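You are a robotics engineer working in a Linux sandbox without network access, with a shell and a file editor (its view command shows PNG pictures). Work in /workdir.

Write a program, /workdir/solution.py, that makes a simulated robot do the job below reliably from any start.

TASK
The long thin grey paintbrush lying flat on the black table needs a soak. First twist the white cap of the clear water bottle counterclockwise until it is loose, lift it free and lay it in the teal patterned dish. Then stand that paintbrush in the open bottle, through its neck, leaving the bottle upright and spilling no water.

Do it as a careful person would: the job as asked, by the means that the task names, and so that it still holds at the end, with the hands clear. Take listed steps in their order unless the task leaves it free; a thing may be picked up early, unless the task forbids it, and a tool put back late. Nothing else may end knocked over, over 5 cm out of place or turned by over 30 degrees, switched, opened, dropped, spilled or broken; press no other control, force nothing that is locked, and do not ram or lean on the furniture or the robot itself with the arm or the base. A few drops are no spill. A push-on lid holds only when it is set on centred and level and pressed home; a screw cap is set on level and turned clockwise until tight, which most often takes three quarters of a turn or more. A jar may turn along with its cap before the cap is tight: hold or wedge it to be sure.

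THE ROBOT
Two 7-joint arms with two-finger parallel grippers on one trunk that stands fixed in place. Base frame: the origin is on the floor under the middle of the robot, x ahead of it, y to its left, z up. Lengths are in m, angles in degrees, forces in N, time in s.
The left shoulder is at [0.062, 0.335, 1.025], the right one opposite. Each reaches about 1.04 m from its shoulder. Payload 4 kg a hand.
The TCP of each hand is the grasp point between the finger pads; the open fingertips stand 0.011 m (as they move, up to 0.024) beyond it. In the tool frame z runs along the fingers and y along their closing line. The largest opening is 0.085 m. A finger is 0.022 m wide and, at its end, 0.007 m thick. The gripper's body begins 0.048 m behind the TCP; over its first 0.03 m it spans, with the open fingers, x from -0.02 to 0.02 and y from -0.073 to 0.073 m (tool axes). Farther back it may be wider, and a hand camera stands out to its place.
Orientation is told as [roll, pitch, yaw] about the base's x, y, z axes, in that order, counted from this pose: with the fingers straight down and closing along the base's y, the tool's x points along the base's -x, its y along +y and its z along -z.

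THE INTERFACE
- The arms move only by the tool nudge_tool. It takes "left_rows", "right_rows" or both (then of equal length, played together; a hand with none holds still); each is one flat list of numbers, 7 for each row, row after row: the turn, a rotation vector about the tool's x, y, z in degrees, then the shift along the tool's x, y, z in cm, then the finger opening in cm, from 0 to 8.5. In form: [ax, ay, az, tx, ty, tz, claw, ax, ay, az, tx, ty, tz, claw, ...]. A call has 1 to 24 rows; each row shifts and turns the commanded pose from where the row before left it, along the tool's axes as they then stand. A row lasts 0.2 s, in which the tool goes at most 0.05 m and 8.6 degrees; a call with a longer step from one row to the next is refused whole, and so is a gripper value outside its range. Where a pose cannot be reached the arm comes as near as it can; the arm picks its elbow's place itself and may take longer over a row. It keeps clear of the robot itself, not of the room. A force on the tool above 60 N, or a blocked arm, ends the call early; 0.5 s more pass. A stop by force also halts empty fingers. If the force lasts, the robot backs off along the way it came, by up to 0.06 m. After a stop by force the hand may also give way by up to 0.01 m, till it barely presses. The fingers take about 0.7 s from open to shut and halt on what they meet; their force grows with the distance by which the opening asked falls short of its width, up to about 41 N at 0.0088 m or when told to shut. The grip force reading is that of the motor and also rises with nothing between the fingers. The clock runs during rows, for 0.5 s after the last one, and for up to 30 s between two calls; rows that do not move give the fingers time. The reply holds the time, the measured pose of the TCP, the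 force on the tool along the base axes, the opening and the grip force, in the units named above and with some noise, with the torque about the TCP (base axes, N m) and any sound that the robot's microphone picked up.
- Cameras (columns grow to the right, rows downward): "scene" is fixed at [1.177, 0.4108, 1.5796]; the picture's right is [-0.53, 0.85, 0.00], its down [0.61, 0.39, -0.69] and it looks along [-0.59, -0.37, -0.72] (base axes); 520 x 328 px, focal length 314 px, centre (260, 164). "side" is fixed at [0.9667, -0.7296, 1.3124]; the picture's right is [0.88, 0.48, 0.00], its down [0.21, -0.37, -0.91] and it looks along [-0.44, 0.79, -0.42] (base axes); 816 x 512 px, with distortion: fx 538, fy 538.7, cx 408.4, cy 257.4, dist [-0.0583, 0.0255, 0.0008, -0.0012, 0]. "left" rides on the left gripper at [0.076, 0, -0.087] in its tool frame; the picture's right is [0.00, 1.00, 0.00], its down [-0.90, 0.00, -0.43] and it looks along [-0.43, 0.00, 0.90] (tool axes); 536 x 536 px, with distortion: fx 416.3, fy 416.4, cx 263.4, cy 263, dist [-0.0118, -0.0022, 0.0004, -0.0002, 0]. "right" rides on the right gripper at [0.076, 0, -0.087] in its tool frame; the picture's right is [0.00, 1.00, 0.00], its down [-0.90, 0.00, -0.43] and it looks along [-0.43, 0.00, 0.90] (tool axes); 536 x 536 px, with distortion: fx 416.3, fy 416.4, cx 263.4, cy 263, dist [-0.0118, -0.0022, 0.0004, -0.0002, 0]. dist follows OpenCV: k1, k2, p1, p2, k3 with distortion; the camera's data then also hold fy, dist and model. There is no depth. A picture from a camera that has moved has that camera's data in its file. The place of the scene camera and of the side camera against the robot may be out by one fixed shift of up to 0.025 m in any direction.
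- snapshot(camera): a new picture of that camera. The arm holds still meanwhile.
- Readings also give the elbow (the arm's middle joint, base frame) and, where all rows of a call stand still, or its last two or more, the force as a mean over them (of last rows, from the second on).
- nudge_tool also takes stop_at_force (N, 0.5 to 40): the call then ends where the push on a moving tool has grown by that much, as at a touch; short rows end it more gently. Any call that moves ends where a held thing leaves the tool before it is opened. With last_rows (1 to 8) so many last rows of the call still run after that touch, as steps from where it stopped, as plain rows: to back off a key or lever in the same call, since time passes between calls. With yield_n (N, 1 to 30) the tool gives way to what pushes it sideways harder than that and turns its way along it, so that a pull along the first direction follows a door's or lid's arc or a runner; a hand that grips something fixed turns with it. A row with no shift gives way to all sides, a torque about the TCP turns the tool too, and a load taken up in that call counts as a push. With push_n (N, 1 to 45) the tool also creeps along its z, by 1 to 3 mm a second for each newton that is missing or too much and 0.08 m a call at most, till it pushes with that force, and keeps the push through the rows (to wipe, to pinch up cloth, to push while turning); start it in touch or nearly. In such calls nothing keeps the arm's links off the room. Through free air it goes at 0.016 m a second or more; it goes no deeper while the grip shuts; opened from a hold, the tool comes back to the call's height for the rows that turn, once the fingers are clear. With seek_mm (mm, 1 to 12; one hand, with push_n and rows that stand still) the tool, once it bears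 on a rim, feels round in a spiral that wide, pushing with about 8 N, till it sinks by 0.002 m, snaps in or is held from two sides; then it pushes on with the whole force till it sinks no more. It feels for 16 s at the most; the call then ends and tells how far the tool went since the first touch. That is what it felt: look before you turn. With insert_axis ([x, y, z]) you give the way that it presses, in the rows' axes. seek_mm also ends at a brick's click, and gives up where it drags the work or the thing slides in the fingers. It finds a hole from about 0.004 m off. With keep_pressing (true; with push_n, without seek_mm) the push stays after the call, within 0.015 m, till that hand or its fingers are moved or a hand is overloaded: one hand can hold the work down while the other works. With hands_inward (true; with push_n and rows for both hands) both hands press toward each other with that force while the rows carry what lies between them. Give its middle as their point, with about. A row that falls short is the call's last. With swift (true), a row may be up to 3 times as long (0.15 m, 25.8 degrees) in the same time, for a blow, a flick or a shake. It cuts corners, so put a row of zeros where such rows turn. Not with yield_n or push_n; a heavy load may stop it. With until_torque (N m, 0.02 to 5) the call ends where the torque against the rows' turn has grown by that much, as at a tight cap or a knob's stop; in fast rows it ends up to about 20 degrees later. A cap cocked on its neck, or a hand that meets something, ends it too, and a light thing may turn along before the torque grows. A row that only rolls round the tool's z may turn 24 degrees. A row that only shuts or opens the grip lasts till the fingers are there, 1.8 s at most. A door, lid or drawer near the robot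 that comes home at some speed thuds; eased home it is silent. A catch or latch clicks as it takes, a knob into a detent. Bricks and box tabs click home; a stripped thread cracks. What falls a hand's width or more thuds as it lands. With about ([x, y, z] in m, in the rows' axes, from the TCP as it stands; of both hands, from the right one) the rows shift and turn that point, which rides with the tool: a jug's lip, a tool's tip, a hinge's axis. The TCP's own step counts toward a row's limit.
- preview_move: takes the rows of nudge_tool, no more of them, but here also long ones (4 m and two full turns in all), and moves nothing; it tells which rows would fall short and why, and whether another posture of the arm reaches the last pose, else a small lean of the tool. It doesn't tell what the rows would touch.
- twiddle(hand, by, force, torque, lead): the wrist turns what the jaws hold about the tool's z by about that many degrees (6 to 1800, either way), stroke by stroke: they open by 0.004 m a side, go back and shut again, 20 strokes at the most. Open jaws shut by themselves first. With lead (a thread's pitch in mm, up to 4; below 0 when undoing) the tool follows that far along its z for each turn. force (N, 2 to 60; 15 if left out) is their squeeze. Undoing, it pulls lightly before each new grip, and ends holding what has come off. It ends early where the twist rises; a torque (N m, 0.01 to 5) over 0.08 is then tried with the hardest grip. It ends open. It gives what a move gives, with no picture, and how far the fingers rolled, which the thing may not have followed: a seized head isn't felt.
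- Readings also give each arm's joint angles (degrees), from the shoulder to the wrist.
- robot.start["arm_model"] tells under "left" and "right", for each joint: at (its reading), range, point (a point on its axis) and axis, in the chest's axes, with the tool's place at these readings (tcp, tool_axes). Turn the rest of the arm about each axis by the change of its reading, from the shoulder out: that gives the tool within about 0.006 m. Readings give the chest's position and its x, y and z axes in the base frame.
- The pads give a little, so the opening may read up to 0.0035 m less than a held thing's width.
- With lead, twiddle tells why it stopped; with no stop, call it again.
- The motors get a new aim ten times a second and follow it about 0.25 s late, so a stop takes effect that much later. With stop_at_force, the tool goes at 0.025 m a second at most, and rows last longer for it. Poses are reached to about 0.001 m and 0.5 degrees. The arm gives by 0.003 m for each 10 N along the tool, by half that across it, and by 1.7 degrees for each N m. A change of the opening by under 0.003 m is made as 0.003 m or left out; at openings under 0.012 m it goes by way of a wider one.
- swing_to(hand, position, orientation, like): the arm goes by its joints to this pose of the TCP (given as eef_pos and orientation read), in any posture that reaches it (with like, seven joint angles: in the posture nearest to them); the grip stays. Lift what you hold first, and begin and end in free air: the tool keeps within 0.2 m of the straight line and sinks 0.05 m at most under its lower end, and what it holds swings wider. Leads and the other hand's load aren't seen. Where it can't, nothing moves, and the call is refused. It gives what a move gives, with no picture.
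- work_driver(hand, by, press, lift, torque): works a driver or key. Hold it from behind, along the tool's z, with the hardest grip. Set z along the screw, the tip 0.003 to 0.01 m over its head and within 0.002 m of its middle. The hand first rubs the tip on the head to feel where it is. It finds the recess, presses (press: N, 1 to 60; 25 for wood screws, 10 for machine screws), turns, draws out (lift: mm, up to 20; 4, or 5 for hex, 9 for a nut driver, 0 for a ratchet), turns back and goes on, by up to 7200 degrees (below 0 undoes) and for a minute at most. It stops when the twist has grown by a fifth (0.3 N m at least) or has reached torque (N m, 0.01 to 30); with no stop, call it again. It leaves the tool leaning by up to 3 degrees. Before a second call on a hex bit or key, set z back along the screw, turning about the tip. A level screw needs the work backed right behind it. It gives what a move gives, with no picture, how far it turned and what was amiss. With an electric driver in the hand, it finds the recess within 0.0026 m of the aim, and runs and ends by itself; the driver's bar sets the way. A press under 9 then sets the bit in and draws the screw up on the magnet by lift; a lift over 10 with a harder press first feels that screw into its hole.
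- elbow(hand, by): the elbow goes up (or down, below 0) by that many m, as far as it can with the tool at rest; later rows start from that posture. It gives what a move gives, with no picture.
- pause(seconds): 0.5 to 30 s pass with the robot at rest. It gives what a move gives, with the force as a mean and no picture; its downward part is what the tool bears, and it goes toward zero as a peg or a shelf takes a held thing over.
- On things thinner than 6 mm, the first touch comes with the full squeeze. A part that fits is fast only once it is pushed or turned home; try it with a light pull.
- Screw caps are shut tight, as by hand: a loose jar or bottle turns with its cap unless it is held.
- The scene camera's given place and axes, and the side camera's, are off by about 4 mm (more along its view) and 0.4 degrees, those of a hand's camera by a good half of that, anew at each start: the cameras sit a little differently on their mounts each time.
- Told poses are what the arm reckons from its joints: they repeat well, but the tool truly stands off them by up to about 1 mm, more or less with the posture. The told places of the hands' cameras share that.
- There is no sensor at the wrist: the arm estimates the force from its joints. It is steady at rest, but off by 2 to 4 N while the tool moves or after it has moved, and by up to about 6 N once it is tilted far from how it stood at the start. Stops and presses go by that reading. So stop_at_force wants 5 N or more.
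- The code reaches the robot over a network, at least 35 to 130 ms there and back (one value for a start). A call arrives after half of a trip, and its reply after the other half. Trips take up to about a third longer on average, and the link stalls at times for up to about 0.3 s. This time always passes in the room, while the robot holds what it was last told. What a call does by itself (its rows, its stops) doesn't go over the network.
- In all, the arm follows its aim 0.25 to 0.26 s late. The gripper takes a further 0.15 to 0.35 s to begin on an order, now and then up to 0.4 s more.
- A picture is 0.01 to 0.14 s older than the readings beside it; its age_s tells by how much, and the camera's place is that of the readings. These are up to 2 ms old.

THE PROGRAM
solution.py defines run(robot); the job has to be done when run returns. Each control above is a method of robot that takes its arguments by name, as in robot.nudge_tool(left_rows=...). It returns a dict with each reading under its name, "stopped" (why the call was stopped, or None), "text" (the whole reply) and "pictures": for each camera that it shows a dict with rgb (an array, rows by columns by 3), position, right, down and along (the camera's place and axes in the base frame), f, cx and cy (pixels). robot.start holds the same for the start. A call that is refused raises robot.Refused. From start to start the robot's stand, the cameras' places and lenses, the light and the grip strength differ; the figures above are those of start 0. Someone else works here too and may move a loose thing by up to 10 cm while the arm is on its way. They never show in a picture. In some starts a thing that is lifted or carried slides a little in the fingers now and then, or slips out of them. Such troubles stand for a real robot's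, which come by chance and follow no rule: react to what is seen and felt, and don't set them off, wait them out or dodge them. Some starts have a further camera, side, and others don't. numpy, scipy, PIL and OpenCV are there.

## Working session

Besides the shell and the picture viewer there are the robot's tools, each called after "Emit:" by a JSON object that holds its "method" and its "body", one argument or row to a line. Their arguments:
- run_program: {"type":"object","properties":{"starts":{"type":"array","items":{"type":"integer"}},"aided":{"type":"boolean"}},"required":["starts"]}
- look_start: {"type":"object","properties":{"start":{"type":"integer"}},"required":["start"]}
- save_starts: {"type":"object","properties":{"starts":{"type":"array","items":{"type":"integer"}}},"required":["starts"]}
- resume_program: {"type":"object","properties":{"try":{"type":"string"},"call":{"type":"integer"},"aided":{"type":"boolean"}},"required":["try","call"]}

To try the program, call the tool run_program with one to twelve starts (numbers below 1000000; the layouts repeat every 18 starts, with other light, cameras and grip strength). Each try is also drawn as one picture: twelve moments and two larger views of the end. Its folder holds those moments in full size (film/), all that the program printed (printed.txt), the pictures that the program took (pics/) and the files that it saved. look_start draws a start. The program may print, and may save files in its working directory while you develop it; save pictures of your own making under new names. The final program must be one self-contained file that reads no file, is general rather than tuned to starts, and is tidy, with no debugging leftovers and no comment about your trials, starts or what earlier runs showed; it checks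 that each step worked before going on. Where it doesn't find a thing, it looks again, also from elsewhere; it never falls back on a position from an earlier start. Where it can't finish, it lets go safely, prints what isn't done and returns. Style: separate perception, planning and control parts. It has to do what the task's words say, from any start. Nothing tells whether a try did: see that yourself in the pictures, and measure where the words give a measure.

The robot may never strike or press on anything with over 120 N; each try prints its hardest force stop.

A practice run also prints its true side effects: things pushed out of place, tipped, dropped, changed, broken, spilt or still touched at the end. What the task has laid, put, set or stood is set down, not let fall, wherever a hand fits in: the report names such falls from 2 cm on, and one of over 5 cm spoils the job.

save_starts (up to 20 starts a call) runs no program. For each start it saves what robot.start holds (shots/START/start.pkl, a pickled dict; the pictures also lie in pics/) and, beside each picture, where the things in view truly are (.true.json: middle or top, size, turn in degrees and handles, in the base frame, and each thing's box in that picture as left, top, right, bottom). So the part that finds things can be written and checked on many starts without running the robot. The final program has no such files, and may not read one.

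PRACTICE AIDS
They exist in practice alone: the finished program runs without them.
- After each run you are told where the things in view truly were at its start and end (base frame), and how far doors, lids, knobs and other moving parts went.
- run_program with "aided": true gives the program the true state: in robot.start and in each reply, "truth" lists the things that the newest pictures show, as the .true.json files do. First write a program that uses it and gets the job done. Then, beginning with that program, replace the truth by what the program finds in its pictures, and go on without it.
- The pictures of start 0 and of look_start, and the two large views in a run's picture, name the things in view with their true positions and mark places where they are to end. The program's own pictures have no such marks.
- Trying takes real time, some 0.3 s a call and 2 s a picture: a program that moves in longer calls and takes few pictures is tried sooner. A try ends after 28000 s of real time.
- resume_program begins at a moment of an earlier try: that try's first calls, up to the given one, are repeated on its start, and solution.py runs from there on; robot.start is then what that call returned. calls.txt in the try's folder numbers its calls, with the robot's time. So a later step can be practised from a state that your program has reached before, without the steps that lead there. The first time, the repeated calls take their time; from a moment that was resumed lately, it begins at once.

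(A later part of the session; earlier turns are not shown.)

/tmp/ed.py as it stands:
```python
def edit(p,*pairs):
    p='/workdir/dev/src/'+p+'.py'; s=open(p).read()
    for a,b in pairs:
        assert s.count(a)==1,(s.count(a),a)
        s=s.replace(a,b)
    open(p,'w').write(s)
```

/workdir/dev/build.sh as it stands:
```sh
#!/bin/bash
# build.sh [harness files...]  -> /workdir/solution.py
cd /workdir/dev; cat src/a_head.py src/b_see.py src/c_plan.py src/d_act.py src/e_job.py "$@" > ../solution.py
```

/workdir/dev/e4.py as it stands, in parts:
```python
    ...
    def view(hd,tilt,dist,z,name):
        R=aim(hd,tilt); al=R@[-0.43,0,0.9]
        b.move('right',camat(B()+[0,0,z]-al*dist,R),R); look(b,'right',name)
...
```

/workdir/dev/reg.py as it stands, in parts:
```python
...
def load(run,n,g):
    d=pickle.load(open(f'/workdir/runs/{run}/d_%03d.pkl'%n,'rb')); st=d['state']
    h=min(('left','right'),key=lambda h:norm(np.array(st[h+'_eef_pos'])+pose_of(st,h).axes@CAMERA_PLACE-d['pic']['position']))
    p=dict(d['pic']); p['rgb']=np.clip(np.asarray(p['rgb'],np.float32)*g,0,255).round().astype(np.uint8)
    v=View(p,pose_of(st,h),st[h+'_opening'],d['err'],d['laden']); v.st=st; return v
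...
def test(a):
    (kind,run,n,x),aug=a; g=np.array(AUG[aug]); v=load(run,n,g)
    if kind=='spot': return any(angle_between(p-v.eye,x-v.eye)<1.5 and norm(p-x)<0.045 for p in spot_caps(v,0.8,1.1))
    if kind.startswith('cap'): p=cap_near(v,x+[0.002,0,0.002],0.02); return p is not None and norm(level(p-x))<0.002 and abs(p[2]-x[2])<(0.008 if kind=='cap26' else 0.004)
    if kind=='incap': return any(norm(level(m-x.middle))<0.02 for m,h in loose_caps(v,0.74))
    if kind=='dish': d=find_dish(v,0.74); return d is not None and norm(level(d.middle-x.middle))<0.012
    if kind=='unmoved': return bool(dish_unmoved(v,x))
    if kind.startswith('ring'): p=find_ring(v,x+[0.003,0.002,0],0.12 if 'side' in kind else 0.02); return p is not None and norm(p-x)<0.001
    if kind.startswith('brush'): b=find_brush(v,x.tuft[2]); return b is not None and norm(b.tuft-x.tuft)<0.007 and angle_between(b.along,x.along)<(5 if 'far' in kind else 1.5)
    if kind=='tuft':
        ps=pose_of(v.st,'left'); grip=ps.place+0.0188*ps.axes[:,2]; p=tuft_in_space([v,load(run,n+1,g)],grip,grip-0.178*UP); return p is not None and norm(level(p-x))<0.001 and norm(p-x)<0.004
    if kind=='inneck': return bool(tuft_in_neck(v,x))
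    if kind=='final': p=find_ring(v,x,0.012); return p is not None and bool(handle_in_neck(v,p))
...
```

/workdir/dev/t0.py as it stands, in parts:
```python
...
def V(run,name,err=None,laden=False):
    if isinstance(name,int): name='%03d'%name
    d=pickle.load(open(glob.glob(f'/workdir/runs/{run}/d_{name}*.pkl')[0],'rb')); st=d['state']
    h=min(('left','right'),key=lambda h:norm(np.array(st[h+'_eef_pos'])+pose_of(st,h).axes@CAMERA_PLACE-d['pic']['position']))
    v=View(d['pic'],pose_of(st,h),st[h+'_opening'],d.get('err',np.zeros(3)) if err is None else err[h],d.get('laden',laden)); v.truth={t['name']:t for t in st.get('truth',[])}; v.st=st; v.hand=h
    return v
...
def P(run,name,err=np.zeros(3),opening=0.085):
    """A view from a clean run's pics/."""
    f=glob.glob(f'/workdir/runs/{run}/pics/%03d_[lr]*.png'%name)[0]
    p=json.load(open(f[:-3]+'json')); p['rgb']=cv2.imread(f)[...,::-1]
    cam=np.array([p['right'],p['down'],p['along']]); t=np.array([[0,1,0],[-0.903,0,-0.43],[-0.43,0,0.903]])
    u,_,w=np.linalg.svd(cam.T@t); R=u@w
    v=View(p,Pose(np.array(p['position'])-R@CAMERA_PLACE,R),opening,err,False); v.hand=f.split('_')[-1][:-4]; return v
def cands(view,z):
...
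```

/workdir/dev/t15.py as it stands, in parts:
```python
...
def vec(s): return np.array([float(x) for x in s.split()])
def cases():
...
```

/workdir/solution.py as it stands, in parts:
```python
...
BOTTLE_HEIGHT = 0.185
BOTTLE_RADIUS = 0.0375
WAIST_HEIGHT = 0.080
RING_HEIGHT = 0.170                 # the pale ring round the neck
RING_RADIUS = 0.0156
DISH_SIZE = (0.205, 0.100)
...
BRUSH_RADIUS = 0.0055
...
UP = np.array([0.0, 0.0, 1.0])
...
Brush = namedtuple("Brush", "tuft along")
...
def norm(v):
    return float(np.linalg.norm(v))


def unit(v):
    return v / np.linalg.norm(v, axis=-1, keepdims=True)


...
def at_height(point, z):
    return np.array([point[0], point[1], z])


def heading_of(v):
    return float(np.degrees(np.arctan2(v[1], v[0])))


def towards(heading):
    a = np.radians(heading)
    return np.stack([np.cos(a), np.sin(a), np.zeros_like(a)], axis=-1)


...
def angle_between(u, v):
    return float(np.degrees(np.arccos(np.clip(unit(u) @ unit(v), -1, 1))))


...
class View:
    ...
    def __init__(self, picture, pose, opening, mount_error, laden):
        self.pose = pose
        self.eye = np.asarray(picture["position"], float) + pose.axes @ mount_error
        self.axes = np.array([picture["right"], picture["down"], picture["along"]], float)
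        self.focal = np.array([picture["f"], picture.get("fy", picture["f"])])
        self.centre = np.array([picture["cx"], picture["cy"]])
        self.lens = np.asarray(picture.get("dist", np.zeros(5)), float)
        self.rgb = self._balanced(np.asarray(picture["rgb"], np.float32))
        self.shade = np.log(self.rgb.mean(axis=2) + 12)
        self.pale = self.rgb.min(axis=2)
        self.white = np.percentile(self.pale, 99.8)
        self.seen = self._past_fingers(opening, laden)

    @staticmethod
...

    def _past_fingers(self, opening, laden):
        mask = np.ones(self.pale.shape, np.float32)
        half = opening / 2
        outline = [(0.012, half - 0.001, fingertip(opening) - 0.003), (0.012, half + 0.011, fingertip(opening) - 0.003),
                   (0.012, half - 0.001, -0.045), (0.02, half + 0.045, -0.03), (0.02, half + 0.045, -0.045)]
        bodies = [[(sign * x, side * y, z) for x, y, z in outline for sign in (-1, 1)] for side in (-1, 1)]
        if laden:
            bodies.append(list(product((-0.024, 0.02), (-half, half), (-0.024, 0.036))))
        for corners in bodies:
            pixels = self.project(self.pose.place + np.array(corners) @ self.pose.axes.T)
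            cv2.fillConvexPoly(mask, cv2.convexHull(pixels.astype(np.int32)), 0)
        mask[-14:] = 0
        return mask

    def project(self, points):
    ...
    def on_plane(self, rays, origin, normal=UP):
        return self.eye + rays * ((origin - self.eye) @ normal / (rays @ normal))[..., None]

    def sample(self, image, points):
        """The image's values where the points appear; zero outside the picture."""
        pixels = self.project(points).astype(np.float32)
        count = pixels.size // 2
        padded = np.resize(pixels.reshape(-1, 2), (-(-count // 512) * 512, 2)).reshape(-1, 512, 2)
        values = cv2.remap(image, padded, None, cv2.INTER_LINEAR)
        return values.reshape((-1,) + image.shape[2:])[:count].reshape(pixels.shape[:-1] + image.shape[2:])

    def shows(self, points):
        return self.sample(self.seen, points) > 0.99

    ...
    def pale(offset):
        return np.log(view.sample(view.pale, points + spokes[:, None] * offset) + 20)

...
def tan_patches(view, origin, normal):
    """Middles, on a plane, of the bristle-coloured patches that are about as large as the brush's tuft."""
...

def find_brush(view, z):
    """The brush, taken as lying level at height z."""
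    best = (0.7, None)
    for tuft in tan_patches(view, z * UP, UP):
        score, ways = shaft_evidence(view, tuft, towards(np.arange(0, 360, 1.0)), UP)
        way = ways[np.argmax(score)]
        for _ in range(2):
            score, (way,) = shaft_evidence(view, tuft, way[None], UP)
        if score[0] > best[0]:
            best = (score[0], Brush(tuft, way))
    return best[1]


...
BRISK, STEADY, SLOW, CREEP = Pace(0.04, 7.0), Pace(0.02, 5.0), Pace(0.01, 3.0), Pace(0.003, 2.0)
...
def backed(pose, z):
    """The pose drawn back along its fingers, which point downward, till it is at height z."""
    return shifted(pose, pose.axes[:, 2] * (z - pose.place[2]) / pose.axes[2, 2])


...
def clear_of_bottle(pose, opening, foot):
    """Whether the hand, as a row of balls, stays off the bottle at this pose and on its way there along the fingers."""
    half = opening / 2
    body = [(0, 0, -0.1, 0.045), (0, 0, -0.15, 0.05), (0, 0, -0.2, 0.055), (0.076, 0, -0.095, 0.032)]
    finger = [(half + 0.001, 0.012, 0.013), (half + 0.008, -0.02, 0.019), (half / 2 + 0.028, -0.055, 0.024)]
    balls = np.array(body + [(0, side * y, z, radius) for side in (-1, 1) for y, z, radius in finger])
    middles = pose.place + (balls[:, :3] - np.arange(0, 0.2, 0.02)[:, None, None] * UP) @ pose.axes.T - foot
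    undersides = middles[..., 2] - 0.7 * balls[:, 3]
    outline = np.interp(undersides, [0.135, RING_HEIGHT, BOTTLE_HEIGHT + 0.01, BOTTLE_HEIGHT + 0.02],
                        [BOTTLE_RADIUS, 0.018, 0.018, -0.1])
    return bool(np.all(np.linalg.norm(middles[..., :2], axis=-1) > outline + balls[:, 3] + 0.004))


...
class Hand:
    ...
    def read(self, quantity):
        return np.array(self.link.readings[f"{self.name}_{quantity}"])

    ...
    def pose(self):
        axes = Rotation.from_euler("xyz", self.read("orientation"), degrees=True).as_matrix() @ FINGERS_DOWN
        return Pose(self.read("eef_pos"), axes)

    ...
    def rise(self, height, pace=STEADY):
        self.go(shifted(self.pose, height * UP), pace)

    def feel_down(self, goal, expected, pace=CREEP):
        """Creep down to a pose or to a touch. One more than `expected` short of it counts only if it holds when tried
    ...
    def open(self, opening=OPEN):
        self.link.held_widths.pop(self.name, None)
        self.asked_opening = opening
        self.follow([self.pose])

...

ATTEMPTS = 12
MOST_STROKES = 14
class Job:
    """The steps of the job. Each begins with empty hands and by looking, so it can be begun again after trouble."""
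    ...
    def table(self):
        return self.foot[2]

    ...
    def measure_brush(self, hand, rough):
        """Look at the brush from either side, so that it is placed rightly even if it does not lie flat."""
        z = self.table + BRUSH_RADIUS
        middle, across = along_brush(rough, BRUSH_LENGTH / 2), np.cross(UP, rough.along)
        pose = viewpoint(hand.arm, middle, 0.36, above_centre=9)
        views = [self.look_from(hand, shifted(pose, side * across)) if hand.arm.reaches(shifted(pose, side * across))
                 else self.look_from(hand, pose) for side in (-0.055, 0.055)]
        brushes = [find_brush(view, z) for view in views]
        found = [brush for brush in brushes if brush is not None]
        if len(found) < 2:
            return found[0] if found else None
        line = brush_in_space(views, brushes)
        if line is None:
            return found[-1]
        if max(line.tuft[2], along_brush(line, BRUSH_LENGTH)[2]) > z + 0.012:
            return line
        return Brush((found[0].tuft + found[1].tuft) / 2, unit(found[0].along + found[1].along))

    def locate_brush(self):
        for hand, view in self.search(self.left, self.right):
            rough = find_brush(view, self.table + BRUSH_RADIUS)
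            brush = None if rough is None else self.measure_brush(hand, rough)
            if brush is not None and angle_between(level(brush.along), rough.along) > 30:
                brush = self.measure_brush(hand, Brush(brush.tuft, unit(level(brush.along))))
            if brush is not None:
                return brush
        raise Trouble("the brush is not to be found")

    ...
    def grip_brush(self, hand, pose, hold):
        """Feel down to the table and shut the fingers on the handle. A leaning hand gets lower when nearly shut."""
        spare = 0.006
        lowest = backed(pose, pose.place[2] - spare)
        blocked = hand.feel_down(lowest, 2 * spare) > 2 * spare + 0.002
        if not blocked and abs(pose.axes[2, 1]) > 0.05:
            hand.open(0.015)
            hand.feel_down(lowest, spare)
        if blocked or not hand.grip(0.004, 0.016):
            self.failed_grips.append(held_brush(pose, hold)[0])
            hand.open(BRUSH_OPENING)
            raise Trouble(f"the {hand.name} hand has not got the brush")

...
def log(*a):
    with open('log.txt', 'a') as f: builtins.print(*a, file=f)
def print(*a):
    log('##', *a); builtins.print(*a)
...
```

```bash
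cd /workdir/runs; for d in 036_*; do echo "== $d"; grep -E 'lift_brush nudge|tuft_in_space \[|^## T|insert_brush nudge' $d/log.txt | sed -E 's/F \[.*Lz [0-9.]+//' | cut -c1-130; done
```

```text
== 036_start2002
89 161 lift_brush nudge l 24 [0.7486, 0.3304, 0.9079] 0.0101  
90 164 lift_brush nudge l 24 [0.7872, 0.3262, 0.9617] 0.0  stopped in row 12 (left hand): the held thing left the tool; the comman
## Trouble: what the left hand held has slipped out.
116 211 lift_brush nudge l 24 [0.7478, 0.399, 0.8389] 0.0097  
117 216 lift_brush nudge l 24 [0.7818, 0.2709, 0.9919] 0.0097  
118 221 lift_brush nudge l 21 [0.7584, -0.1264, 1.1068] 0.0097  
       tuft_in_space [ 0.7677 -0.1375  0.9485]
124 231 insert_brush nudge l 1 [0.7606, -0.1233, 1.1069] 0.0097  
125 234 insert_brush nudge l 13 [0.7603, -0.1238, 1.0685] 0.0097  
127 240 insert_brush nudge l 14 [0.7602, -0.1234, 0.938] 0.0097  
128 241 insert_brush nudge l 1 [0.76, -0.1235, 0.938] 0.0406  
129 243 insert_brush nudge l 7 [0.7601, -0.1237, 0.999] 0.0406  
== 036_start2003
99 180 lift_brush nudge l 24 [0.7156, 0.3769, 0.9141] 0.0097  
100 186 lift_brush nudge l 24 [0.7242, 0.1207, 1.0344] 0.0097  
101 189 lift_brush nudge l 13 [0.7102, -0.1234, 1.1068] 0.0097  
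       tuft_in_space [ 0.718  -0.1392  0.9504]
107 198 insert_brush nudge l 1 [0.7122, -0.1241, 1.1024] 0.0097  
108 201 insert_brush nudge l 13 [0.7118, -0.125, 1.0643] 0.0097  
110 207 insert_brush nudge l 13 [0.7122, -0.1241, 0.9383] 0.0097  
111 208 insert_brush nudge l 1 [0.7129, -0.124, 0.9387] 0.0403  
112 210 insert_brush nudge l 6 [0.7129, -0.124, 0.9963] 0.0403  
== 036_start2005
89 161 lift_brush nudge l 24 [0.7494, 0.3324, 0.9063] 0.0095  
90 167 lift_brush nudge l 24 [0.7749, 0.0974, 1.0344] 0.0095  
91 170 lift_brush nudge l 12 [0.7619, -0.1243, 1.1065] 0.0095  
       tuft_in_space [ 0.7678 -0.1378  0.9526]
97 178 insert_brush nudge l 1 [0.7595, -0.1232, 1.1018] 0.0095  
98 181 insert_brush nudge l 13 [0.7596, -0.1246, 1.0662] 0.0095  
100 187 insert_brush nudge l 13 [0.7591, -0.1236, 0.9368] 0.0095  
101 188 insert_brush nudge l 1 [0.7591, -0.1237, 0.9367] 0.0403  
102 190 insert_brush nudge l 6 [0.7591, -0.1237, 0.9971] 0.0403  
== 036_start2006
## Trouble: the left hand has not got the brush.
107 190 lift_brush nudge l 24 [0.6975, 0.3605, 0.9144] 0.0095  
108 196 lift_brush nudge l 24 [0.722, 0.1014, 1.0364] 0.0095  
109 198 lift_brush nudge l 12 [0.7077, -0.1246, 1.1051] 0.0095  
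       tuft_in_space [ 0.7455 -0.1818  0.9569]
       tuft_in_space [ 0.7225 -0.139   0.9578]
121 217 insert_brush nudge l 2 [0.7128, -0.1227, 1.1101] 0.0095  
122 221 insert_brush nudge l 13 [0.7135, -0.1226, 1.0738] 0.0095  
124 226 insert_brush nudge l 14 [0.7139, -0.1229, 0.944] 0.0095  
125 228 insert_brush nudge l 1 [0.7139, -0.1227, 0.944] 0.0399  
126 230 insert_brush nudge l 7 [0.7141, -0.122, 1.0043] 0.0399  
== 036_start3101
87 156 lift_brush nudge l 24 [0.7026, 0.3319, 0.9166] 0.0095  
88 161 lift_brush nudge l 24 [0.7241, 0.0795, 1.0438] 0.0095  
89 164 lift_brush nudge l 11 [0.7122, -0.1223, 1.1091] 0.0095  
       tuft_in_space [ 0.7157 -0.1338  0.9516]
95 172 insert_brush nudge l 1 [0.7104, -0.124, 1.1076] 0.0095  
96 175 insert_brush nudge l 13 [0.7103, -0.1234, 1.0691] 0.0095  
98 181 insert_brush nudge l 13 [0.71, -0.1237, 0.9406] 0.0095  
99 182 insert_brush nudge l 1 [0.7099, -0.1238, 0.9405] 0.04  
100 184 insert_brush nudge l 6 [0.7104, -0.1239, 1.0001] 0.04  
== 036_start3102
89 161 lift_brush nudge l 24 [0.6782, 0.3708, 0.8175] 0.0  stopped in row 5 (left hand): the held thing left the tool; the command
## Trouble: what the left hand held has slipped out.
114 207 lift_brush nudge l 24 [0.7472, 0.3836, 0.9065] 0.0096  
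115 212 lift_brush nudge l 24 [0.7719, 0.1471, 1.0375] 0.0096  
116 215 lift_brush nudge l 12 [0.7568, -0.0761, 1.1107] 0.0096  
       tuft_in_space [ 0.7689 -0.0916  0.9529]
122 224 insert_brush nudge l 1 [0.7599, -0.0767, 1.1011] 0.0096  
123 228 insert_brush nudge l 13 [0.7588, -0.0764, 1.0651] 0.0096  
125 234 insert_brush nudge l 13 [0.7598, -0.0759, 0.9379] 0.0096  
126 235 insert_brush nudge l 1 [0.7598, -0.0759, 0.9378] 0.0404  
127 237 insert_brush nudge l 7 [0.7595, -0.0757, 0.9979] 0.0404  
== 036_start3104
87 156 lift_brush nudge l 24 [0.7008, 0.33, 0.9095] 0.0096  
88 159 lift_brush nudge l 24 [0.7294, 0.3352, 0.9578] 0.0  stopped in row 9 (left hand): the held thing left the tool; the command
## Trouble: what the left hand held has slipped out.
129 233 lift_brush nudge l 24 [0.741, 0.2869, 0.961] 0.0099  
130 237 lift_brush nudge l 22 [0.7172, -0.0475, 1.1049] 0.0  stopped in row 18 (left hand): the held thing left the tool; the comm
## Trouble: what the left hand held has slipped out.
178 342 lift_brush nudge l 24 [0.745, 0.3238, 0.8374] 0.0096  
179 348 lift_brush nudge l 24 [0.7423, 0.3293, 0.8195] 0.0096  
180 353 lift_brush nudge l 24 [0.7369, 0.2801, 0.9768] 0.0  stopped in row 24 (left hand): the held thing left the tool; the comma
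## Trouble: what the left hand held has slipped out.
## Trouble: the left hand cannot bring the brush to the bottle.
251 496 lift_brush nudge l 24 [0.7015, 0.3311, 0.9092] 0.0096  
252 501 lift_brush nudge l 24 [0.7243, 0.0968, 1.0379] 0.0096  
253 504 lift_brush nudge l 12 [0.7111, -0.1246, 1.1098] 0.0096  
       tuft_in_space [ 0.7181 -0.1396  0.9565]
259 513 insert_brush nudge l 2 [0.7111, -0.1243, 1.0993] 0.0096  
260 516 insert_brush nudge l 13 [0.7116, -0.1243, 1.0634] 0.0096  
262 522 insert_brush nudge l 13 [0.7105, -0.1242, 0.9383] 0.0096  
263 523 insert_brush nudge l 1 [0.7105, -0.1242, 0.9383] 0.0403  
264 525 insert_brush nudge l 6 [0.7102, -0.124, 0.9986] 0.0403  
== 036_start3105
101 179 lift_brush nudge l 24 [0.7501, 0.3831, 0.9065] 0.01  
102 184 lift_brush nudge l 24 [0.7723, 0.1461, 1.0364] 0.0096  
103 187 lift_brush nudge l 12 [0.7587, -0.0765, 1.107] 0.0096  
       tuft_in_space [ 0.7659 -0.0868  0.9531]
109 196 insert_brush nudge l 1 [0.76, -0.0768, 1.1012] 0.0096  
110 199 insert_brush nudge l 13 [0.7593, -0.0749, 1.0624] 0.0096  
112 205 insert_brush nudge l 13 [0.7587, -0.0763, 0.937] 0.0096  
113 206 insert_brush nudge l 1 [0.7587, -0.0761, 0.9368] 0.04  
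114 208 insert_brush nudge l 6 [0.759, -0.0755, 0.997] 0.04  
== 036_start3107
99 184 lift_brush nudge l 24 [0.7055, 0.3944, 0.9337] 0.0092  
100 187 lift_brush nudge l 24 [0.7339, 0.2804, 0.9952] 0.0  stopped in row 15 (left hand): the held thing left the tool; the comma
## Trouble: what the left hand held has slipped out.
124 234 lift_brush nudge l 24 [0.7056, 0.3923, 0.8261] 0.0097  
125 239 lift_brush nudge l 24 [0.7358, 0.3126, 0.979] 0.0  stopped in row 23 (left hand): the held thing left the tool; the comman
## Trouble: what the left hand held has slipped out.
150 291 lift_brush nudge l 24 [0.7133, 0.389, 0.8323] 0.0099  
151 297 lift_brush nudge l 24 [0.7338, 0.2826, 0.9883] 0.0099  
152 302 lift_brush nudge l 22 [0.7094, -0.1238, 1.1099] 0.0099  
       tuft_in_space [ 0.716  -0.1413  0.961 ]
158 312 insert_brush nudge l 2 [0.7102, -0.1252, 1.0955] 0.0099  
159 315 insert_brush nudge l 13 [0.7102, -0.1246, 1.0587] 0.0099  
161 321 insert_brush nudge l 13 [0.711, -0.1242, 0.9379] 0.0097  
162 322 insert_brush nudge l 1 [0.7102, -0.1244, 0.9379] 0.04  
163 324 insert_brush nudge l 7 [0.7107, -0.1242, 0.9985] 0.04  
== 036_start3108
99 190 lift_brush nudge l 24 [0.748, 0.3805, 0.9051] 0.0097  
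100 196 lift_brush nudge l 24 [0.7716, 0.147, 1.0362] 0.0097  
101 199 lift_brush nudge l 12 [0.7555, -0.0752, 1.1101] 0.0097  
       tuft_in_space [ 0.7692 -0.0874  0.9515]
107 207 insert_brush nudge l 1 [0.761, -0.0741, 1.1024] 0.0097  
108 210 insert_brush nudge l 13 [0.7612, -0.0749, 1.0654] 0.0097  
110 216 insert_brush nudge l 13 [0.7597, -0.075, 0.9382] 0.0097  
111 217 insert_brush nudge l 1 [0.7598, -0.0748, 0.9386] 0.0406  
112 219 insert_brush nudge l 6 [0.7594, -0.0752, 0.9984] 0.0406  
== 036_start3109
## Trouble: the left hand has not got the brush.
109 200 lift_brush nudge l 24 [0.7514, 0.3622, 0.9153] 0.0097  
110 206 lift_brush nudge l 24 [0.7707, 0.1007, 1.0404] 0.0097  
111 209 lift_brush nudge l 12 [0.7574, -0.1286, 1.1088] 0.0097  
       tuft_in_space [ 0.7667 -0.1435  0.9548]
117 217 insert_brush nudge l 1 [0.759, -0.1284, 1.1009] 0.0097  
118 221 insert_brush nudge l 13 [0.7594, -0.1284, 1.0631] 0.0097  
120 226 insert_brush nudge l 13 [0.7599, -0.1283, 0.937] 0.0097  
121 228 insert_brush nudge l 1 [0.7599, -0.1283, 0.9369] 0.0403  
122 230 insert_brush nudge l 6 [0.7604, -0.1275, 0.9974] 0.0403  
== 036_start3112
87 153 lift_brush nudge l 24 [0.7017, 0.3318, 0.9153] 0.0095  
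88 159 lift_brush nudge l 24 [0.7215, 0.0784, 1.042] 0.0095  
89 161 lift_brush nudge l 11 [0.7092, -0.1247, 1.1078] 0.0095  
       tuft_in_space [ 0.7174 -0.1381  0.9566]
95 170 insert_brush nudge l 2 [0.7114, -0.1244, 1.0986] 0.0095  
96 173 insert_brush nudge l 13 [0.7103, -0.1239, 1.0625] 0.0095  
98 179 insert_brush nudge l 13 [0.7108, -0.1242, 0.9378] 0.0095  
99 180 insert_brush nudge l 1 [0.7108, -0.1242, 0.9376] 0.0405  
100 182 insert_brush nudge l 7 [0.7104, -0.1243, 0.9975] 0.0405  
```

```bash
cd /workdir/runs; for d in 036_start3109 036_start2006 036_start3104; do echo "== $d"; grep -E -B12 '^## .*(not got|cannot bring)' $d/log.txt | cut -c1-250; grep -E 'brush_in_space' $d/log.txt; done
```

```text
== 036_start3109
       find_brush ([0.8293 0.3211 0.7454] [-1.      0.0014  0.    ])
       find_brush ([0.829  0.3215 0.7454] [-1.      0.0028  0.    ])
       brush_in_space ([0.8286 0.3213 0.7464] [-1.      0.0021  0.0046])
       brush_grasp (left ([0.6791 0.3216 0.7642] [[ 0.9994 -0.0021  0.0349] [-0.0021 -1.     -0.0001] [ 0.0349  0.     -0.9994]]) ([-0.0006  0.      0.0189] [0.9994 0.     0.0349] 0.1600) -58.1775 [0.7983 0.3215 0.7454])
83 152 pick_up_brush>hover>travel nudge l 4 [0.6707, 0.3212, 0.9877] 0.0853 F [0.2, 1.1, -0.7] T [-0.35, 0.04, 0.04] q [ -4  44 -10  53   7  82  -5] Lz 0.9877 
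84 153 pick_up_brush>hover nudge l 1 [0.6711, 0.3223, 0.9878] 0.0239 F [0.2, 1.2, -0.6] T [-0.25, -0.03, 0.0] q [ -4  44 -10  53   7  82  -5] Lz 0.9878 
85 156 pick_up_brush>hover nudge l 9 [0.678, 0.3218, 0.8128] 0.0239 F [1.7, 0.6, -0.8] T [-0.32, 0.16, 0.01] q [-3 53 -8 67  8 58 -6] Lz 0.8128 
   pic 21 left pick_up_brush
       handle_overrun 0.0020
87 160 pick_up_brush>grip_brush nudge l 19 [0.6782, 0.321, 0.7644] 0.0239 F [0.2, 1.3, -0.3] T [-0.36, 0.06, -0.03] q [-3 57 -8 69  8 53 -6] Lz 0.7644 stopped in row 19 (left hand): the force on the tool changed by as much as was asked; the 
88 162 pick_up_brush>grip_brush nudge l 1 [0.6775, 0.3217, 0.7648] 0.0 F [0.7, 1.2, -1.2] T [-0.5, 0.02, -0.03] q [-3 57 -8 69  8 52 -6] Lz 0.7648 
89 163 pick_up_brush>grip_brush nudge l 1 [0.6775, 0.3217, 0.7649] 0.0239 F [0.6, 1.2, -1.1] T [-0.44, 0.2, -0.03] q [-3 57 -8 69  8 52 -6] Lz 0.7649 
## Trouble: the left hand has not got the brush.
       brush_in_space ([0.8286 0.3213 0.7464] [-1.      0.0021  0.0046])
       brush_in_space ([0.8328 0.353  0.749 ] [-0.9999 -0.0138 -0.0016])
== 036_start2006
       find_brush ([0.783  0.32   0.7431] [-0.9999  0.0104  0.    ])
       find_brush ([0.7836 0.3213 0.7431] [-1.      0.0076  0.    ])
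       brush_in_space ([0.7813 0.3207 0.7475] [-0.9999  0.0089 -0.0092])
       brush_grasp (left ([0.6333 0.322  0.7619] [[ 0.9994 -0.009   0.0349] [-0.009  -1.     -0.0003] [ 0.0349  0.     -0.9994]]) ([-0.0006  0.      0.0189] [0.9994 0.     0.0349] 0.1600) -59.7998 [0.7491 0.3214 0.7431])
81 141 pick_up_brush>hover>travel nudge l 4 [0.6254, 0.3227, 0.9849] 0.0852 F [0.1, 1.0, 0.0] T [-0.22, 0.27, 0.0] q [-12  38 -24  66  15  76 -10] Lz 0.9849 
82 143 pick_up_brush>hover nudge l 1 [0.6254, 0.3224, 0.9849] 0.0245 F [0.1, 0.9, 0.1] T [-0.21, 0.27, -0.01] q [-11  38 -24  66  15  76 -10] Lz 0.9849 
83 146 pick_up_brush>hover nudge l 9 [0.6306, 0.322, 0.8088] 0.0245 F [0.4, 0.7, 1.5] T [-0.15, 0.23, -0.04] q [-11  50 -21  79  20  53 -15] Lz 0.8088 
   pic 20 left pick_up_brush
       handle_overrun 0.0050
85 150 pick_up_brush>grip_brush nudge l 18 [0.6299, 0.3219, 0.7676] 0.0245 F [-0.6, 0.4, 2.0] T [-0.05, 0.06, -0.03] q [-10  53 -19  81  21  48 -16] Lz 0.7676 stopped in row 17 (left hand): the force on the tool changed by as much as was asked; the 
86 151 pick_up_brush>grip_brush nudge l 1 [0.6298, 0.3219, 0.7676] 0.0 F [-0.4, 0.4, 1.1] T [-0.07, 0.04, -0.03] q [-10  53 -19  81  21  48 -16] Lz 0.7676 
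87 153 pick_up_brush>grip_brush nudge l 1 [0.6298, 0.3219, 0.7676] 0.024 F [-0.3, 0.4, 1.1] T [-0.07, 0.04, -0.02] q [-10  53 -19  81  21  48 -16] Lz 0.7676 
## Trouble: the left hand has not got the brush.
       brush_in_space ([0.7813 0.3207 0.7475] [-0.9999  0.0089 -0.0092])
       brush_in_space ([0.7679 0.3512 0.7513] [-0.9999 -0.0158  0.0011])
== 036_start3104
       find_brush ([0.7057 0.2964 0.7456] [ 0.615  -0.7885  0.    ])
       brush_in_space ([0.706  0.296  0.7467] [ 0.6148 -0.7886 -0.0124])
       brush_grasp (left ([0.7965 0.1769 0.7653] [[-0.598   0.7867  0.1535] [ 0.7894  0.6112 -0.0569] [-0.1386  0.0872 -0.9865]]) ([0.0024 0.     0.0196] [ 0.9903  0.     -0.1392] 0.1600) -59.8904 [0.75   0.2251 0.7456])
199 386 pick_up_brush>hover>travel nudge l 20 [0.7609, 0.1901, 0.9873] 0.0848 F [-0.2, -0.4, 0.8] T [0.01, -0.34, -0.14] q [  13   57   10   26  -11   88 -136] Lz 0.9873 
200 388 pick_up_brush>hover nudge l 1 [0.7611, 0.1896, 0.9875] 0.0243 F [-0.8, -0.5, 1.1] T [0.13, -0.44, -0.13] q [  13   57   10   26  -11   88 -136] Lz 0.9875 
201 390 pick_up_brush>hover nudge l 9 [0.7897, 0.1799, 0.8141] 0.0243 F [-1.6, -0.8, 1.6] T [-0.01, -0.51, -0.19] q [  14   67   10   36  -12   69 -134] Lz 0.8141 
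   pic 48 left pick_up_brush
       handle_overrun 0.0000
203 395 pick_up_brush>grip_brush nudge l 19 [0.7971, 0.1772, 0.7674] 0.0243 F [-1.6, 0.2, 1.0] T [-0.19, -0.46, 0.02] q [  13   72   10   34  -12   66 -134] Lz 0.7674 stopped in row 19 (left hand): the force on the tool changed by as much as was aske
204 396 pick_up_brush>grip_brush nudge l 1 [0.7971, 0.1772, 0.7674] 0.0154 F [-1.2, -0.1, -0.1] T [-0.17, -0.5, 0.06] q [  13   72   10   34  -12   65 -134] Lz 0.7674 
205 397 pick_up_brush>grip_brush nudge l 3 [0.7971, 0.1772, 0.7673] 0.0154 F [-1.6, 0.2, 1.0] T [-0.15, -0.51, 0.07] q [  13   72   10   34  -13   66 -134] Lz 0.7673 stopped in row 3 (left hand): the force on the tool changed by as much as was asked;
206 398 pick_up_brush>grip_brush nudge l 1 [0.7971, 0.1772, 0.7672] 0.0099 F [-1.3, 0.1, 0.0] T [-0.15, -0.58, 0.07] q [  13   72   10   34  -13   66 -134] Lz 0.7672 
## Trouble: the left hand cannot bring the brush to the bottle.
       brush_in_space ([0.7823 0.3184 0.7469] [-0.9997  0.0078 -0.0224])
       brush_in_space ([0.7605 0.3583 0.7503] [-0.1645 -0.9864 -0.0028])
       brush_in_space ([0.7606 0.3586 0.7493] [-0.164  -0.9865 -0.0039])
       brush_in_space ([ 0.7492 -0.0495  0.7496] [ 0.7652 -0.6437 -0.0099])
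       brush_in_space ([0.6026 0.3182 0.7477] [ 1.     -0.0068 -0.0028])
       brush_in_space ([0.706  0.296  0.7467] [ 0.6148 -0.7886 -0.0124])
       brush_in_space ([0.7076 0.2968 0.7469] [ 0.6049 -0.7963 -0.0063])
       brush_in_space ([0.7841 0.3176 0.7474] [-0.9999  0.0168  0.002 ])
```

```bash
cd /workdir/dev; cp good_035.py ../solution.py; cat h_drop.py; cat > t16.py <<'EOF'
import os; os.environ['OMP_NUM_THREADS']='1'
exec(open('/workdir/dev/t15.py').read().split("def test")[0])
def lone(view,tuft,way):
    ring=tuft+np.array([0.014,0.02])[:,None,None]*towards(heading_of(way)+np.arange(50,311,20.0))-0.003*way
    c=view.sample(view.rgb,ring).reshape(-1,3); t=view.sample(view.rgb,tuft)
    return float(np.mean(c.max(axis=1)<0.8*t[0])), float(np.mean(c.max(axis=1)<0.55*view.white))
def cands2(v,z):
    return [(s,t,h,lone(v,np.array([*t,z]),towards(h))) for s,t,h in cands(v,z)]
def test(c):
    run,n,k,t,a=c; v=P(run,n) if k=='P' else V(run,n); C=cands2(v,0.7455)
    p=v.on_plane(unit(t-v.eye),0.7455*UP)
    return [(run,n,k,norm(x[1]-p[:2]),)+x for x in C]
if __name__=='__main__':
    C=cases(); C=[c for c in C if c[2]=='search']+[c for c in C if c[2]!='search'][::2]
    C+=[('035_start3109',n,'P',np.array([0.786 if n<170 else 0.778,-0.045,0.7455]),None) for n in (128,131,135,138,155,157,159,185,189,192,195,212,215,217,219,263,265,267)]
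    with Pool(2) as p: R=sum(p.map(test,C,4),[])
    pickle.dump(R,open('/tmp/t16.pkl','wb'))
EOF
time python3 t16.py; cat > /tmp/p5.py <<'EOF'
import pickle,numpy as np
R=pickle.load(open('/tmp/t16.pkl','rb'))
T=[r for r in R if r[3]<0.012]; F=[r for r in R if r[3]>0.04]
print(len(T),len(F))
for i in (0,1):
    print('true lone hist',np.histogram([r[7][i] for r in T],np.arange(0,1.11,.1))[0]); print('false lone hist',np.histogram([r[7][i] for r in F],np.arange(0,1.11,.1))[0])
    print('false lone top',[(r[0],r[1],r[4],r[5],round(r[7][i],2)) for r in sorted([r for r in F if r[7][i]>0.8],key=lambda r:-r[4])[:10]])
print('weak true',[(r[0][-6:],r[1],r[4],np.round(r[7],2)) for r in T if r[4]<0.7])
print('ferrule',[(r[0][-6:],r[1],round(r[3],3),r[4]) for r in R if 0.012<=r[3]<=0.04 and r[4]>0.5])
EOF
python3 /tmp/p5.py
```

```text
# ---- harness: drop the brush on purpose
_lift = Job.lift_brush
H = {'left': 3, 'rng': None}
def lift_brush(self, hand, grasp):
    if H['rng'] is None: H['rng'] = np.random.default_rng(int(abs(self.foot[0]) * 1e9) % 100000)
    poses = brush_carry(grasp, self.foot, hand.read("joint angles"))
    if H['left'] and poses:
        H['left'] -= 1; self.brush_offered = True
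        k = int(H['rng'].uniform(0.25, 0.97) * len(poses)); hand.follow(poses[:k])
        print('DROP at', k, 'of', len(poses), *[x.round(3) for x in held_brush(hand.pose, grasp.hold)])
        hand.open(0.02); hand.follow([hand.pose] * 4)
        raise Trouble('dropped on purpose')
    _lift(self, hand, grasp)
Job.lift_brush = lift_brush
_loc = Job.locate_brush
def locate_brush(self):
    b = _loc(self); print('  lies: end', along_brush(b, 0.2).round(3), 'tuft', b.tuft.round(3)); return b
Job.locate_brush = locate_brush
_tidy = Job.tidy_brush
def tidy_brush(self, b):
    print('  tidy'); return _tidy(self, b)
Job.tidy_brush = tidy_brush
414 2310
true lone hist [  1   0   3  13   0   3   3   9  39 107 236]
false lone hist [217 454 187 278 235 381 268  91 176  11  12]
false lone top [('032_start99', 18, 0.48, array([1.001, 0.351]), 0.86), ('034_start2010', 22, 0.48, array([1.002, 0.354]), 0.86), ('013_start21', 18, 0.47, array([1.008, 0.354]), 0.86), ('034_start2004', 18, 0.47, array([1.   , 0.354]), 0.82), ('032_start99', 22, 0.46, array([1.003, 0.351]), 0.86), ('034_start2004', 25, 0.46, array([1.   , 0.354]), 0.82), ('036_start3108', 18, 0.46, array([0.998, 0.352]), 0.86), ('032_start48', 26, 0.45, array([1.001, 0.353]), 0.82), ('033_start111', 18, 0.45, array([1.001, 0.354]), 0.82), ('033_start48', 43, 0.45, array([1.009, 0.349]), 0.82)]
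true lone hist [  2   1   6  12   1   3   6   9  94  94 186]
false lone hist [301 495 234 261 253 247 109 111  99   7 193]
false lone top [('036_start3104', 36, 0.52, array([ 0.906, -0.162]), 1.0), ('032_start99', 18, 0.48, array([1.001, 0.351]), 0.86), ('034_start2010', 22, 0.48, array([1.002, 0.354]), 0.86), ('013_start21', 18, 0.47, array([1.008, 0.354]), 0.86), ('032_start99', 22, 0.46, array([1.003, 0.351]), 0.86), ('032_start111', 18, 0.43, array([1.003, 0.354]), 0.86), ('034_start2009', 17, 0.4, array([0.95 , 0.302]), 0.86), ('019_start27', 53, 0.4, array([0.999, 0.352]), 0.86), ('019_start31', 17, 0.4, array([1.004, 0.299]), 0.86), ('032_start73', 17, 0.39, array([ 0.958, -0.141]), 1.0)]
weak true [('art111', 18, 0.67, array([0.93, 0.93])), ('tart48', 18, 0.68, array([1.  , 0.93])), ('tart86', 21, 0.56, array([1., 1.])), ('tart86', 24, 0.28, array([0.96, 0.93])), ('art111', 18, 0.65, array([0.96, 0.93])), ('tart48', 18, 0.68, array([1.  , 0.93])), ('tart48', 28, 0.56, array([1., 1.])), ('tart48', 29, 0.55, array([1., 1.])), ('tart48', 33, 0.53, array([0.75, 0.61])), ('tart48', 52, 0.66, array([1., 1.])), ('tart48', 57, 0.69, array([1., 1.])), ('tart48', 65, 0.69, array([1., 1.])), ('tart48', 75, 0.67, array([1., 1.])), ('rt2003', 31, 0.66, array([1., 1.])), ('rt2003', 32, 0.59, array([1., 1.])), ('rt2003', 41, 0.61, array([1.  , 0.82])), ('rt2003', 47, 0.63, array([1.  , 0.86])), ('rt2003', 56, 0.62, array([0.86, 0.82])), ('rt2003', 61, 0.68, array([1., 1.])), ('rt2003', 62, 0.61, array([0.86, 0.75])), ('rt2004', 18, 0.69, array([0.93, 0.93])), ('rt3108', 18, 0.64, array([0.93, 0.93])), ('tart27', 25, 0.64, array([1., 1.])), ('tart27', 32, 0.64, array([1., 1.])), ('tart27', 53, 0.58, array([1., 0.])), ('tart32', 41, 0.54, array([1.  , 0.18])), ('tart32', 46, 0.53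, array([1., 1.])), ('tart36', 32, 0.67, array([1., 1.])), ('tart39', 27, 0.65, array([1.  , 0.86])), ('tart39', 35, 0.68, array([1.  , 0.93])), ('rt3109', 128, 0.66, array([1., 1.])), ('rt3109', 131, 0.33, array([1., 1.])), ('rt3109', 135, 0.57, array([1., 1.])), ('rt3109', 138, 0.65, array([1., 1.])), ('rt3109', 157, 0.37, array([1., 1.])), ('rt3109', 185, 0.61, array([1., 1.])), ('rt3109', 189, 0.27, array([1., 1.])), ('rt3109', 192, 0.48, array([1., 1.])), ('rt3109', 195, 0.54, array([1., 1.])), ('rt3109', 212, 0.66, array([1., 1.])), ('rt3109', 217, 0.32, array([1., 1.])), ('rt3109', 219, 0.62, array([1., 1.])), ('rt3109', 265, 0.27, array([1., 1.])), ('rt3109', 267, 0.63, array([1., 1.]))]
ferrule [('tart48', 18, 0.033, 0.52), ('tart22', 40, 0.028, 0.79), ('tart22', 44, 0.024, 0.81), ('tart22', 51, 0.028, 0.82), ('tart22', 55, 0.027, 0.82), ('tart22', 62, 0.027, 0.83), ('tart22', 69, 0.026, 0.87), ('tart26', 44, 0.028, 0.8), ('tart26', 80, 0.027, 0.8), ('tart31', 30, 0.024, 0.74), ('tart33', 28, 0.022, 0.72), ('tart33', 30, 0.029, 0.78)]
real	2m4.942s
user	3m30.128s
sys	0m34.035s
```

```bash
cd /workdir/dev; cat > /tmp/e.py <<'EOF'
exec(open('/tmp/ed.py').read())
edit('a_head',
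 ('''BOTTLE_RADIUS = 0.0375
''','''BOTTLE_RADIUS = 0.0375
BODY_HEIGHT = 0.135                 # where the bottle begins to narrow
NECK_RADIUS = 0.018
'''))
edit('c_plan',
 ('''    outline = np.interp(undersides, [0.135, RING_HEIGHT, BOTTLE_HEIGHT + 0.01, BOTTLE_HEIGHT + 0.02],
                        [BOTTLE_RADIUS, 0.018, 0.018, -0.1])
''','''    outline = np.interp(undersides, [BODY_HEIGHT, RING_HEIGHT, BOTTLE_HEIGHT + 0.01, BOTTLE_HEIGHT + 0.02],
                        [BOTTLE_RADIUS, NECK_RADIUS, NECK_RADIUS, -0.1])
'''))
edit('b_see',
 ('''        self.seen = self._past_fingers(opening, laden)
''','''        self.seen = np.ones(self.pale.shape, np.float32)
        self._hide_hand(opening, laden)
'''),
 ('''    def _past_fingers(self, opening, laden):
        mask = np.ones(self.pale.shape, np.float32)
''','''    def hide(self, corners):
        """Count as unseen whatever lies behind the convex body with these corners."""
        cv2.fillConvexPoly(self.seen, cv2.convexHull(self.project(corners).astype(np.int32)), 0)

    def _hide_hand(self, opening, laden):
'''),
 ('''            pixels = self.project(self.pose.place + np.array(corners) @ self.pose.axes.T)
            cv2.fillConvexPoly(mask, cv2.convexHull(pixels.astype(np.int32)), 0)
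        mask[-14:] = 0
        return mask
''','''            self.hide(self.pose.place + np.array(corners) @ self.pose.axes.T)
        self.seen[-14:] = 0
'''),
 ('''def find_brush(view, z):
    """The brush, taken as lying level at height z."""
    best = (0.7, None)
    for tuft in tan_patches(view, z * UP, UP):
''','''def stands_alone(view, tuft, way):
    """From 0 to 1: how fully a tuft is set in something darker, as it is on the table and a part of a pattern is not."""
    around = tuft - 0.003 * way + np.multiply.outer([0.014, 0.02], towards(heading_of(way) + np.arange(50, 311, 20.0)))
    darker = view.sample(view.rgb, around).max(axis=-1) < 0.8 * view.sample(view.rgb, tuft)[0]
    return np.interp(darker.mean(), [0.8, 0.95], [0, 1])


def find_brush(view, foot):
    """The brush, taken as lying level on the table, perhaps partly behind the bottle. A faint handle will do where the
    tuft stands alone."""
    girths = ((0, BOTTLE_RADIUS), (BODY_HEIGHT, BOTTLE_RADIUS), (BOTTLE_HEIGHT, NECK_RADIUS))
    view.hide(np.vstack([foot + z * UP + radius * towards(np.arange(0, 360, 30.0)) for z, radius in girths]))
    best = (0.7, None)
    for tuft in tan_patches(view, foot + BRUSH_RADIUS * UP, UP):
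'''),
 ('''        if score[0] > best[0]:
            best = (score[0], Brush(tuft, way))
''','''        score = score[0] + 0.2 * stands_alone(view, tuft, way)
        if score > best[0]:
            best = (score, Brush(tuft, way))
'''))
edit('e_job',
 ('ATTEMPTS = 12','ATTEMPTS = 15'),
 ('''        z = self.table + BRUSH_RADIUS
        middle, across''','''        middle, across'''),
 ('find_brush(view, z) for','find_brush(view, self.foot) for'),
 ('BRUSH_LENGTH)[2]) > z + 0.012:','BRUSH_LENGTH)[2]) > self.table + BRUSH_RADIUS + 0.012:'),
 ('find_brush(view, self.table + BRUSH_RADIUS)','find_brush(view, self.foot)'),
 ('''        """Feel down to the table and shut the fingers on the handle. A leaning hand gets lower when nearly shut."""
        spare = 0.006
        lowest = backed(pose, pose.place[2] - spare)
        blocked = hand.feel_down(lowest, 2 * spare) > 2 * spare + 0.002
        if not blocked and abs(pose.axes[2, 1]) > 0.05:
            hand.open(0.015)
            hand.feel_down(lowest, spare)
''','''        """Feel down to the table and shut the fingers on the handle while their tips bear lightly on the table."""
        spare, lean = 0.006, abs(pose.axes[2, 1])
        short = hand.feel_down(backed(pose, pose.place[2] - spare), 2 * spare)
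        blocked = short > 2 * spare + 0.002
        if not blocked:
            if lean > 0.05:
                hand.open(0.015)        # a leaning hand gets lower when it is nearly shut
            hand.rise(-np.clip(short, 0, 0.002 + 0.01 * lean), CREEP)
'''))
EOF
python3 /tmp/e.py; ./build.sh; awk 'length>120' ../solution.py; cp good_035.py ../solution.py
cat > t17.py <<'EOF'
import os; os.environ['OMP_NUM_THREADS']='1'
exec(open('/workdir/dev/t15.py').read().split("def test")[0])
import functools
@functools.lru_cache(None)
def foot_of(run):
    if run=='035_start3109': return np.array([0.769,-0.143,0.74])
    m=re.findall(r'open_neck_near>look_from\n\s+find_ring \[(.*?)\]',open(f'/workdir/runs/{run}/log.txt').read())
    return at_height(vec(m[-1]),0.74)
def test(c):
    run,n,k,t,a=c; v=P(run,n) if k=='P' else V(run,n); b=find_brush(v,foot_of(run))
    p=v.on_plane(unit(t-v.eye),0.7455*UP); e=v.on_plane(unit(t+0.15*a-v.eye),0.7455*UP)
    if b is None: return (run,n,k,'none' if v.shows(t) else 'hidden')
    return (run,n,k,'ok' if norm(b.tuft-p)<0.012 and angle_between(b.along,e-p)<4 else 'WRONG %s %s'%(b.tuft.round(3),round(angle_between(b.along,e-p))))
if __name__=='__main__':
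    C=cases()
    C+=[('035_start3109',n,'P',np.array([0.786 if n<170 else 0.778,-0.045,0.7455]),towards(-70.)) for n in (128,131,135,138,142,145,148,152,155,157,159,185,189,192,195,205,208,212,215,217,219,263,265,267)]
    with Pool(2) as p: R=p.map(test,C,4)
    import collections; print(collections.Counter((r[2],r[3][:5]) for r in R))
    for r in R:
        if r[3] not in ('ok','hidden'): print(r)
EOF
time python3 t17.py
```

```text
    """From 0 to 1: how fully a tuft is set in something darker, as it is on the table and a part of a pattern is not."""
Counter({('locate_brush', 'ok'): 268, ('measure_brush', 'ok'): 232, ('search', 'ok'): 137, ('locate_brush', 'hidde'): 16, ('search', 'hidde'): 16, ('P', 'none'): 10, ('P', 'ok'): 8, ('P', 'hidde'): 6, ('search', 'WRONG'): 3, ('search', 'none'): 3, ('locate_brush', 'WRONG'): 2})
('019_start27', 35, 'locate_brush', 'WRONG [0.755 0.318 0.745] 4')
('019_start36', 48, 'locate_brush', 'WRONG [0.749 0.085 0.745] 4')
('032_start86', 21, 'search', 'WRONG [0.763 0.445 0.745] 4')
('032_start86', 24, 'search', 'none')
('033_start48', 29, 'search', 'none')
('033_start48', 33, 'search', 'none')
('033_start48', 36, 'search', 'WRONG [0.652 0.369 0.745] 83')
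('034_start2003', 62, 'search', 'WRONG [0.699 0.032 0.745] 4')
('035_start3109', 157, 'P', 'none')
('035_start3109', 185, 'P', 'none')
('035_start3109', 189, 'P', 'none')
('035_start3109', 192, 'P', 'none')
('035_start3109', 195, 'P', 'none')
('035_start3109', 212, 'P', 'none')
('035_start3109', 215, 'P', 'none')
('035_start3109', 217, 'P', 'none')
('035_start3109', 263, 'P', 'none')
('035_start3109', 265, 'P', 'none')
real	3m6.153s
user	5m18.037s
sys	0m47.212s
```

```bash
cd /workdir/dev; cat > /tmp/e.py <<'EOF'
exec(open('/tmp/ed.py').read())
edit('b_see',
 ('''        self.seen = np.ones(self.pale.shape, np.float32)
        self._hide_hand(opening, laden)
''','''        self.seen = self._past_fingers(opening, laden)
'''),
 ('''    def hide(self, corners):
        """Count as unseen whatever lies behind the convex body with these corners."""
        cv2.fillConvexPoly(self.seen, cv2.convexHull(self.project(corners).astype(np.int32)), 0)

    def _hide_hand(self, opening, laden):
''','''    def _past_fingers(self, opening, laden):
        mask = np.ones(self.pale.shape, np.float32)
'''),
 ('''            self.hide(self.pose.place + np.array(corners) @ self.pose.axes.T)
        self.seen[-14:] = 0
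''','''            pixels = self.project(self.pose.place + np.array(corners) @ self.pose.axes.T)
            cv2.fillConvexPoly(mask, cv2.convexHull(pixels.astype(np.int32)), 0)
        mask[-14:] = 0
        return mask
'''),
 ('''"""From 0 to 1: how fully a tuft is set in something darker, as it is on the table and a part of a pattern is not."""''',
  '''"""From 0 to 1: how fully a patch is set in something darker, as the tuft is and a piece of a pattern is not."""'''),
 ('''def find_brush(view, foot):
    """The brush, taken as lying level on the table, perhaps partly behind the bottle. A faint handle will do where the
    tuft stands alone."""
    girths = ((0, BOTTLE_RADIUS), (BODY_HEIGHT, BOTTLE_RADIUS), (BOTTLE_HEIGHT, NECK_RADIUS))
    view.hide(np.vstack([foot + z * UP + radius * towards(np.arange(0, 360, 30.0)) for z, radius in girths]))
    best = (0.7, None)
    for tuft in tan_patches(view, foot + BRUSH_RADIUS * UP, UP):
''','''def find_brush(view, table):
    """The brush, taken as lying level on the table. A faint or partly hidden handle will do if the tuft stands out."""
    best = (0.7, None)
    for tuft in tan_patches(view, (table + BRUSH_RADIUS) * UP, UP):
'''),
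 ('def stands_alone(','def stands_out('),('0.2 * stands_alone(','0.2 * stands_out('))
edit('e_job',('find_brush(view, self.foot) for','find_brush(view, self.table) for'),('find_brush(view, self.foot)','find_brush(view, self.table)'))
EOF
python3 /tmp/e.py; ./build.sh; awk 'length>120' ../solution.py
sed -i 's/find_brush(v,foot_of(run))/find_brush(v,0.74)/' t17.py; sed -i 's/find_brush(v,x.tuft\[2\])/find_brush(v,x.tuft[2]-0.0055)/' reg.py
cat > h_lean.py <<'EOF'

# ---- harness: only leaning grips at the first pick, then drops on purpose
_grips = brush_grips
LEAN = {'first': True}
def brush_grips(arms, brush, stations, foot, failed):
    want = (10, -10, 15, -15)[int(abs(foot[0]) * 1e9) % 4]
    for g in _grips(arms, brush, stations, foot, failed):
        if not LEAN['first'] or g[0][3] == want: yield g
_gb = Job.grip_brush
def grip_brush(self, hand, pose, hold):
    LEAN['first'] = False
    try: _gb(self, hand, pose, hold)
    finally: print('  grip lean %.0f z %.4f planned %.4f width %.4f F' % (np.degrees(np.arcsin(pose.axes[2, 1])), hand.pose.place[2], pose.place[2], hand.read('opening')), hand.read('force'))
Job.grip_brush = grip_brush
EOF
./build.sh rec.py h_drop.py h_lean.py; (python3 t17.py > /tmp/t17.out 2>&1 &)
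```

```text
(no output)
```

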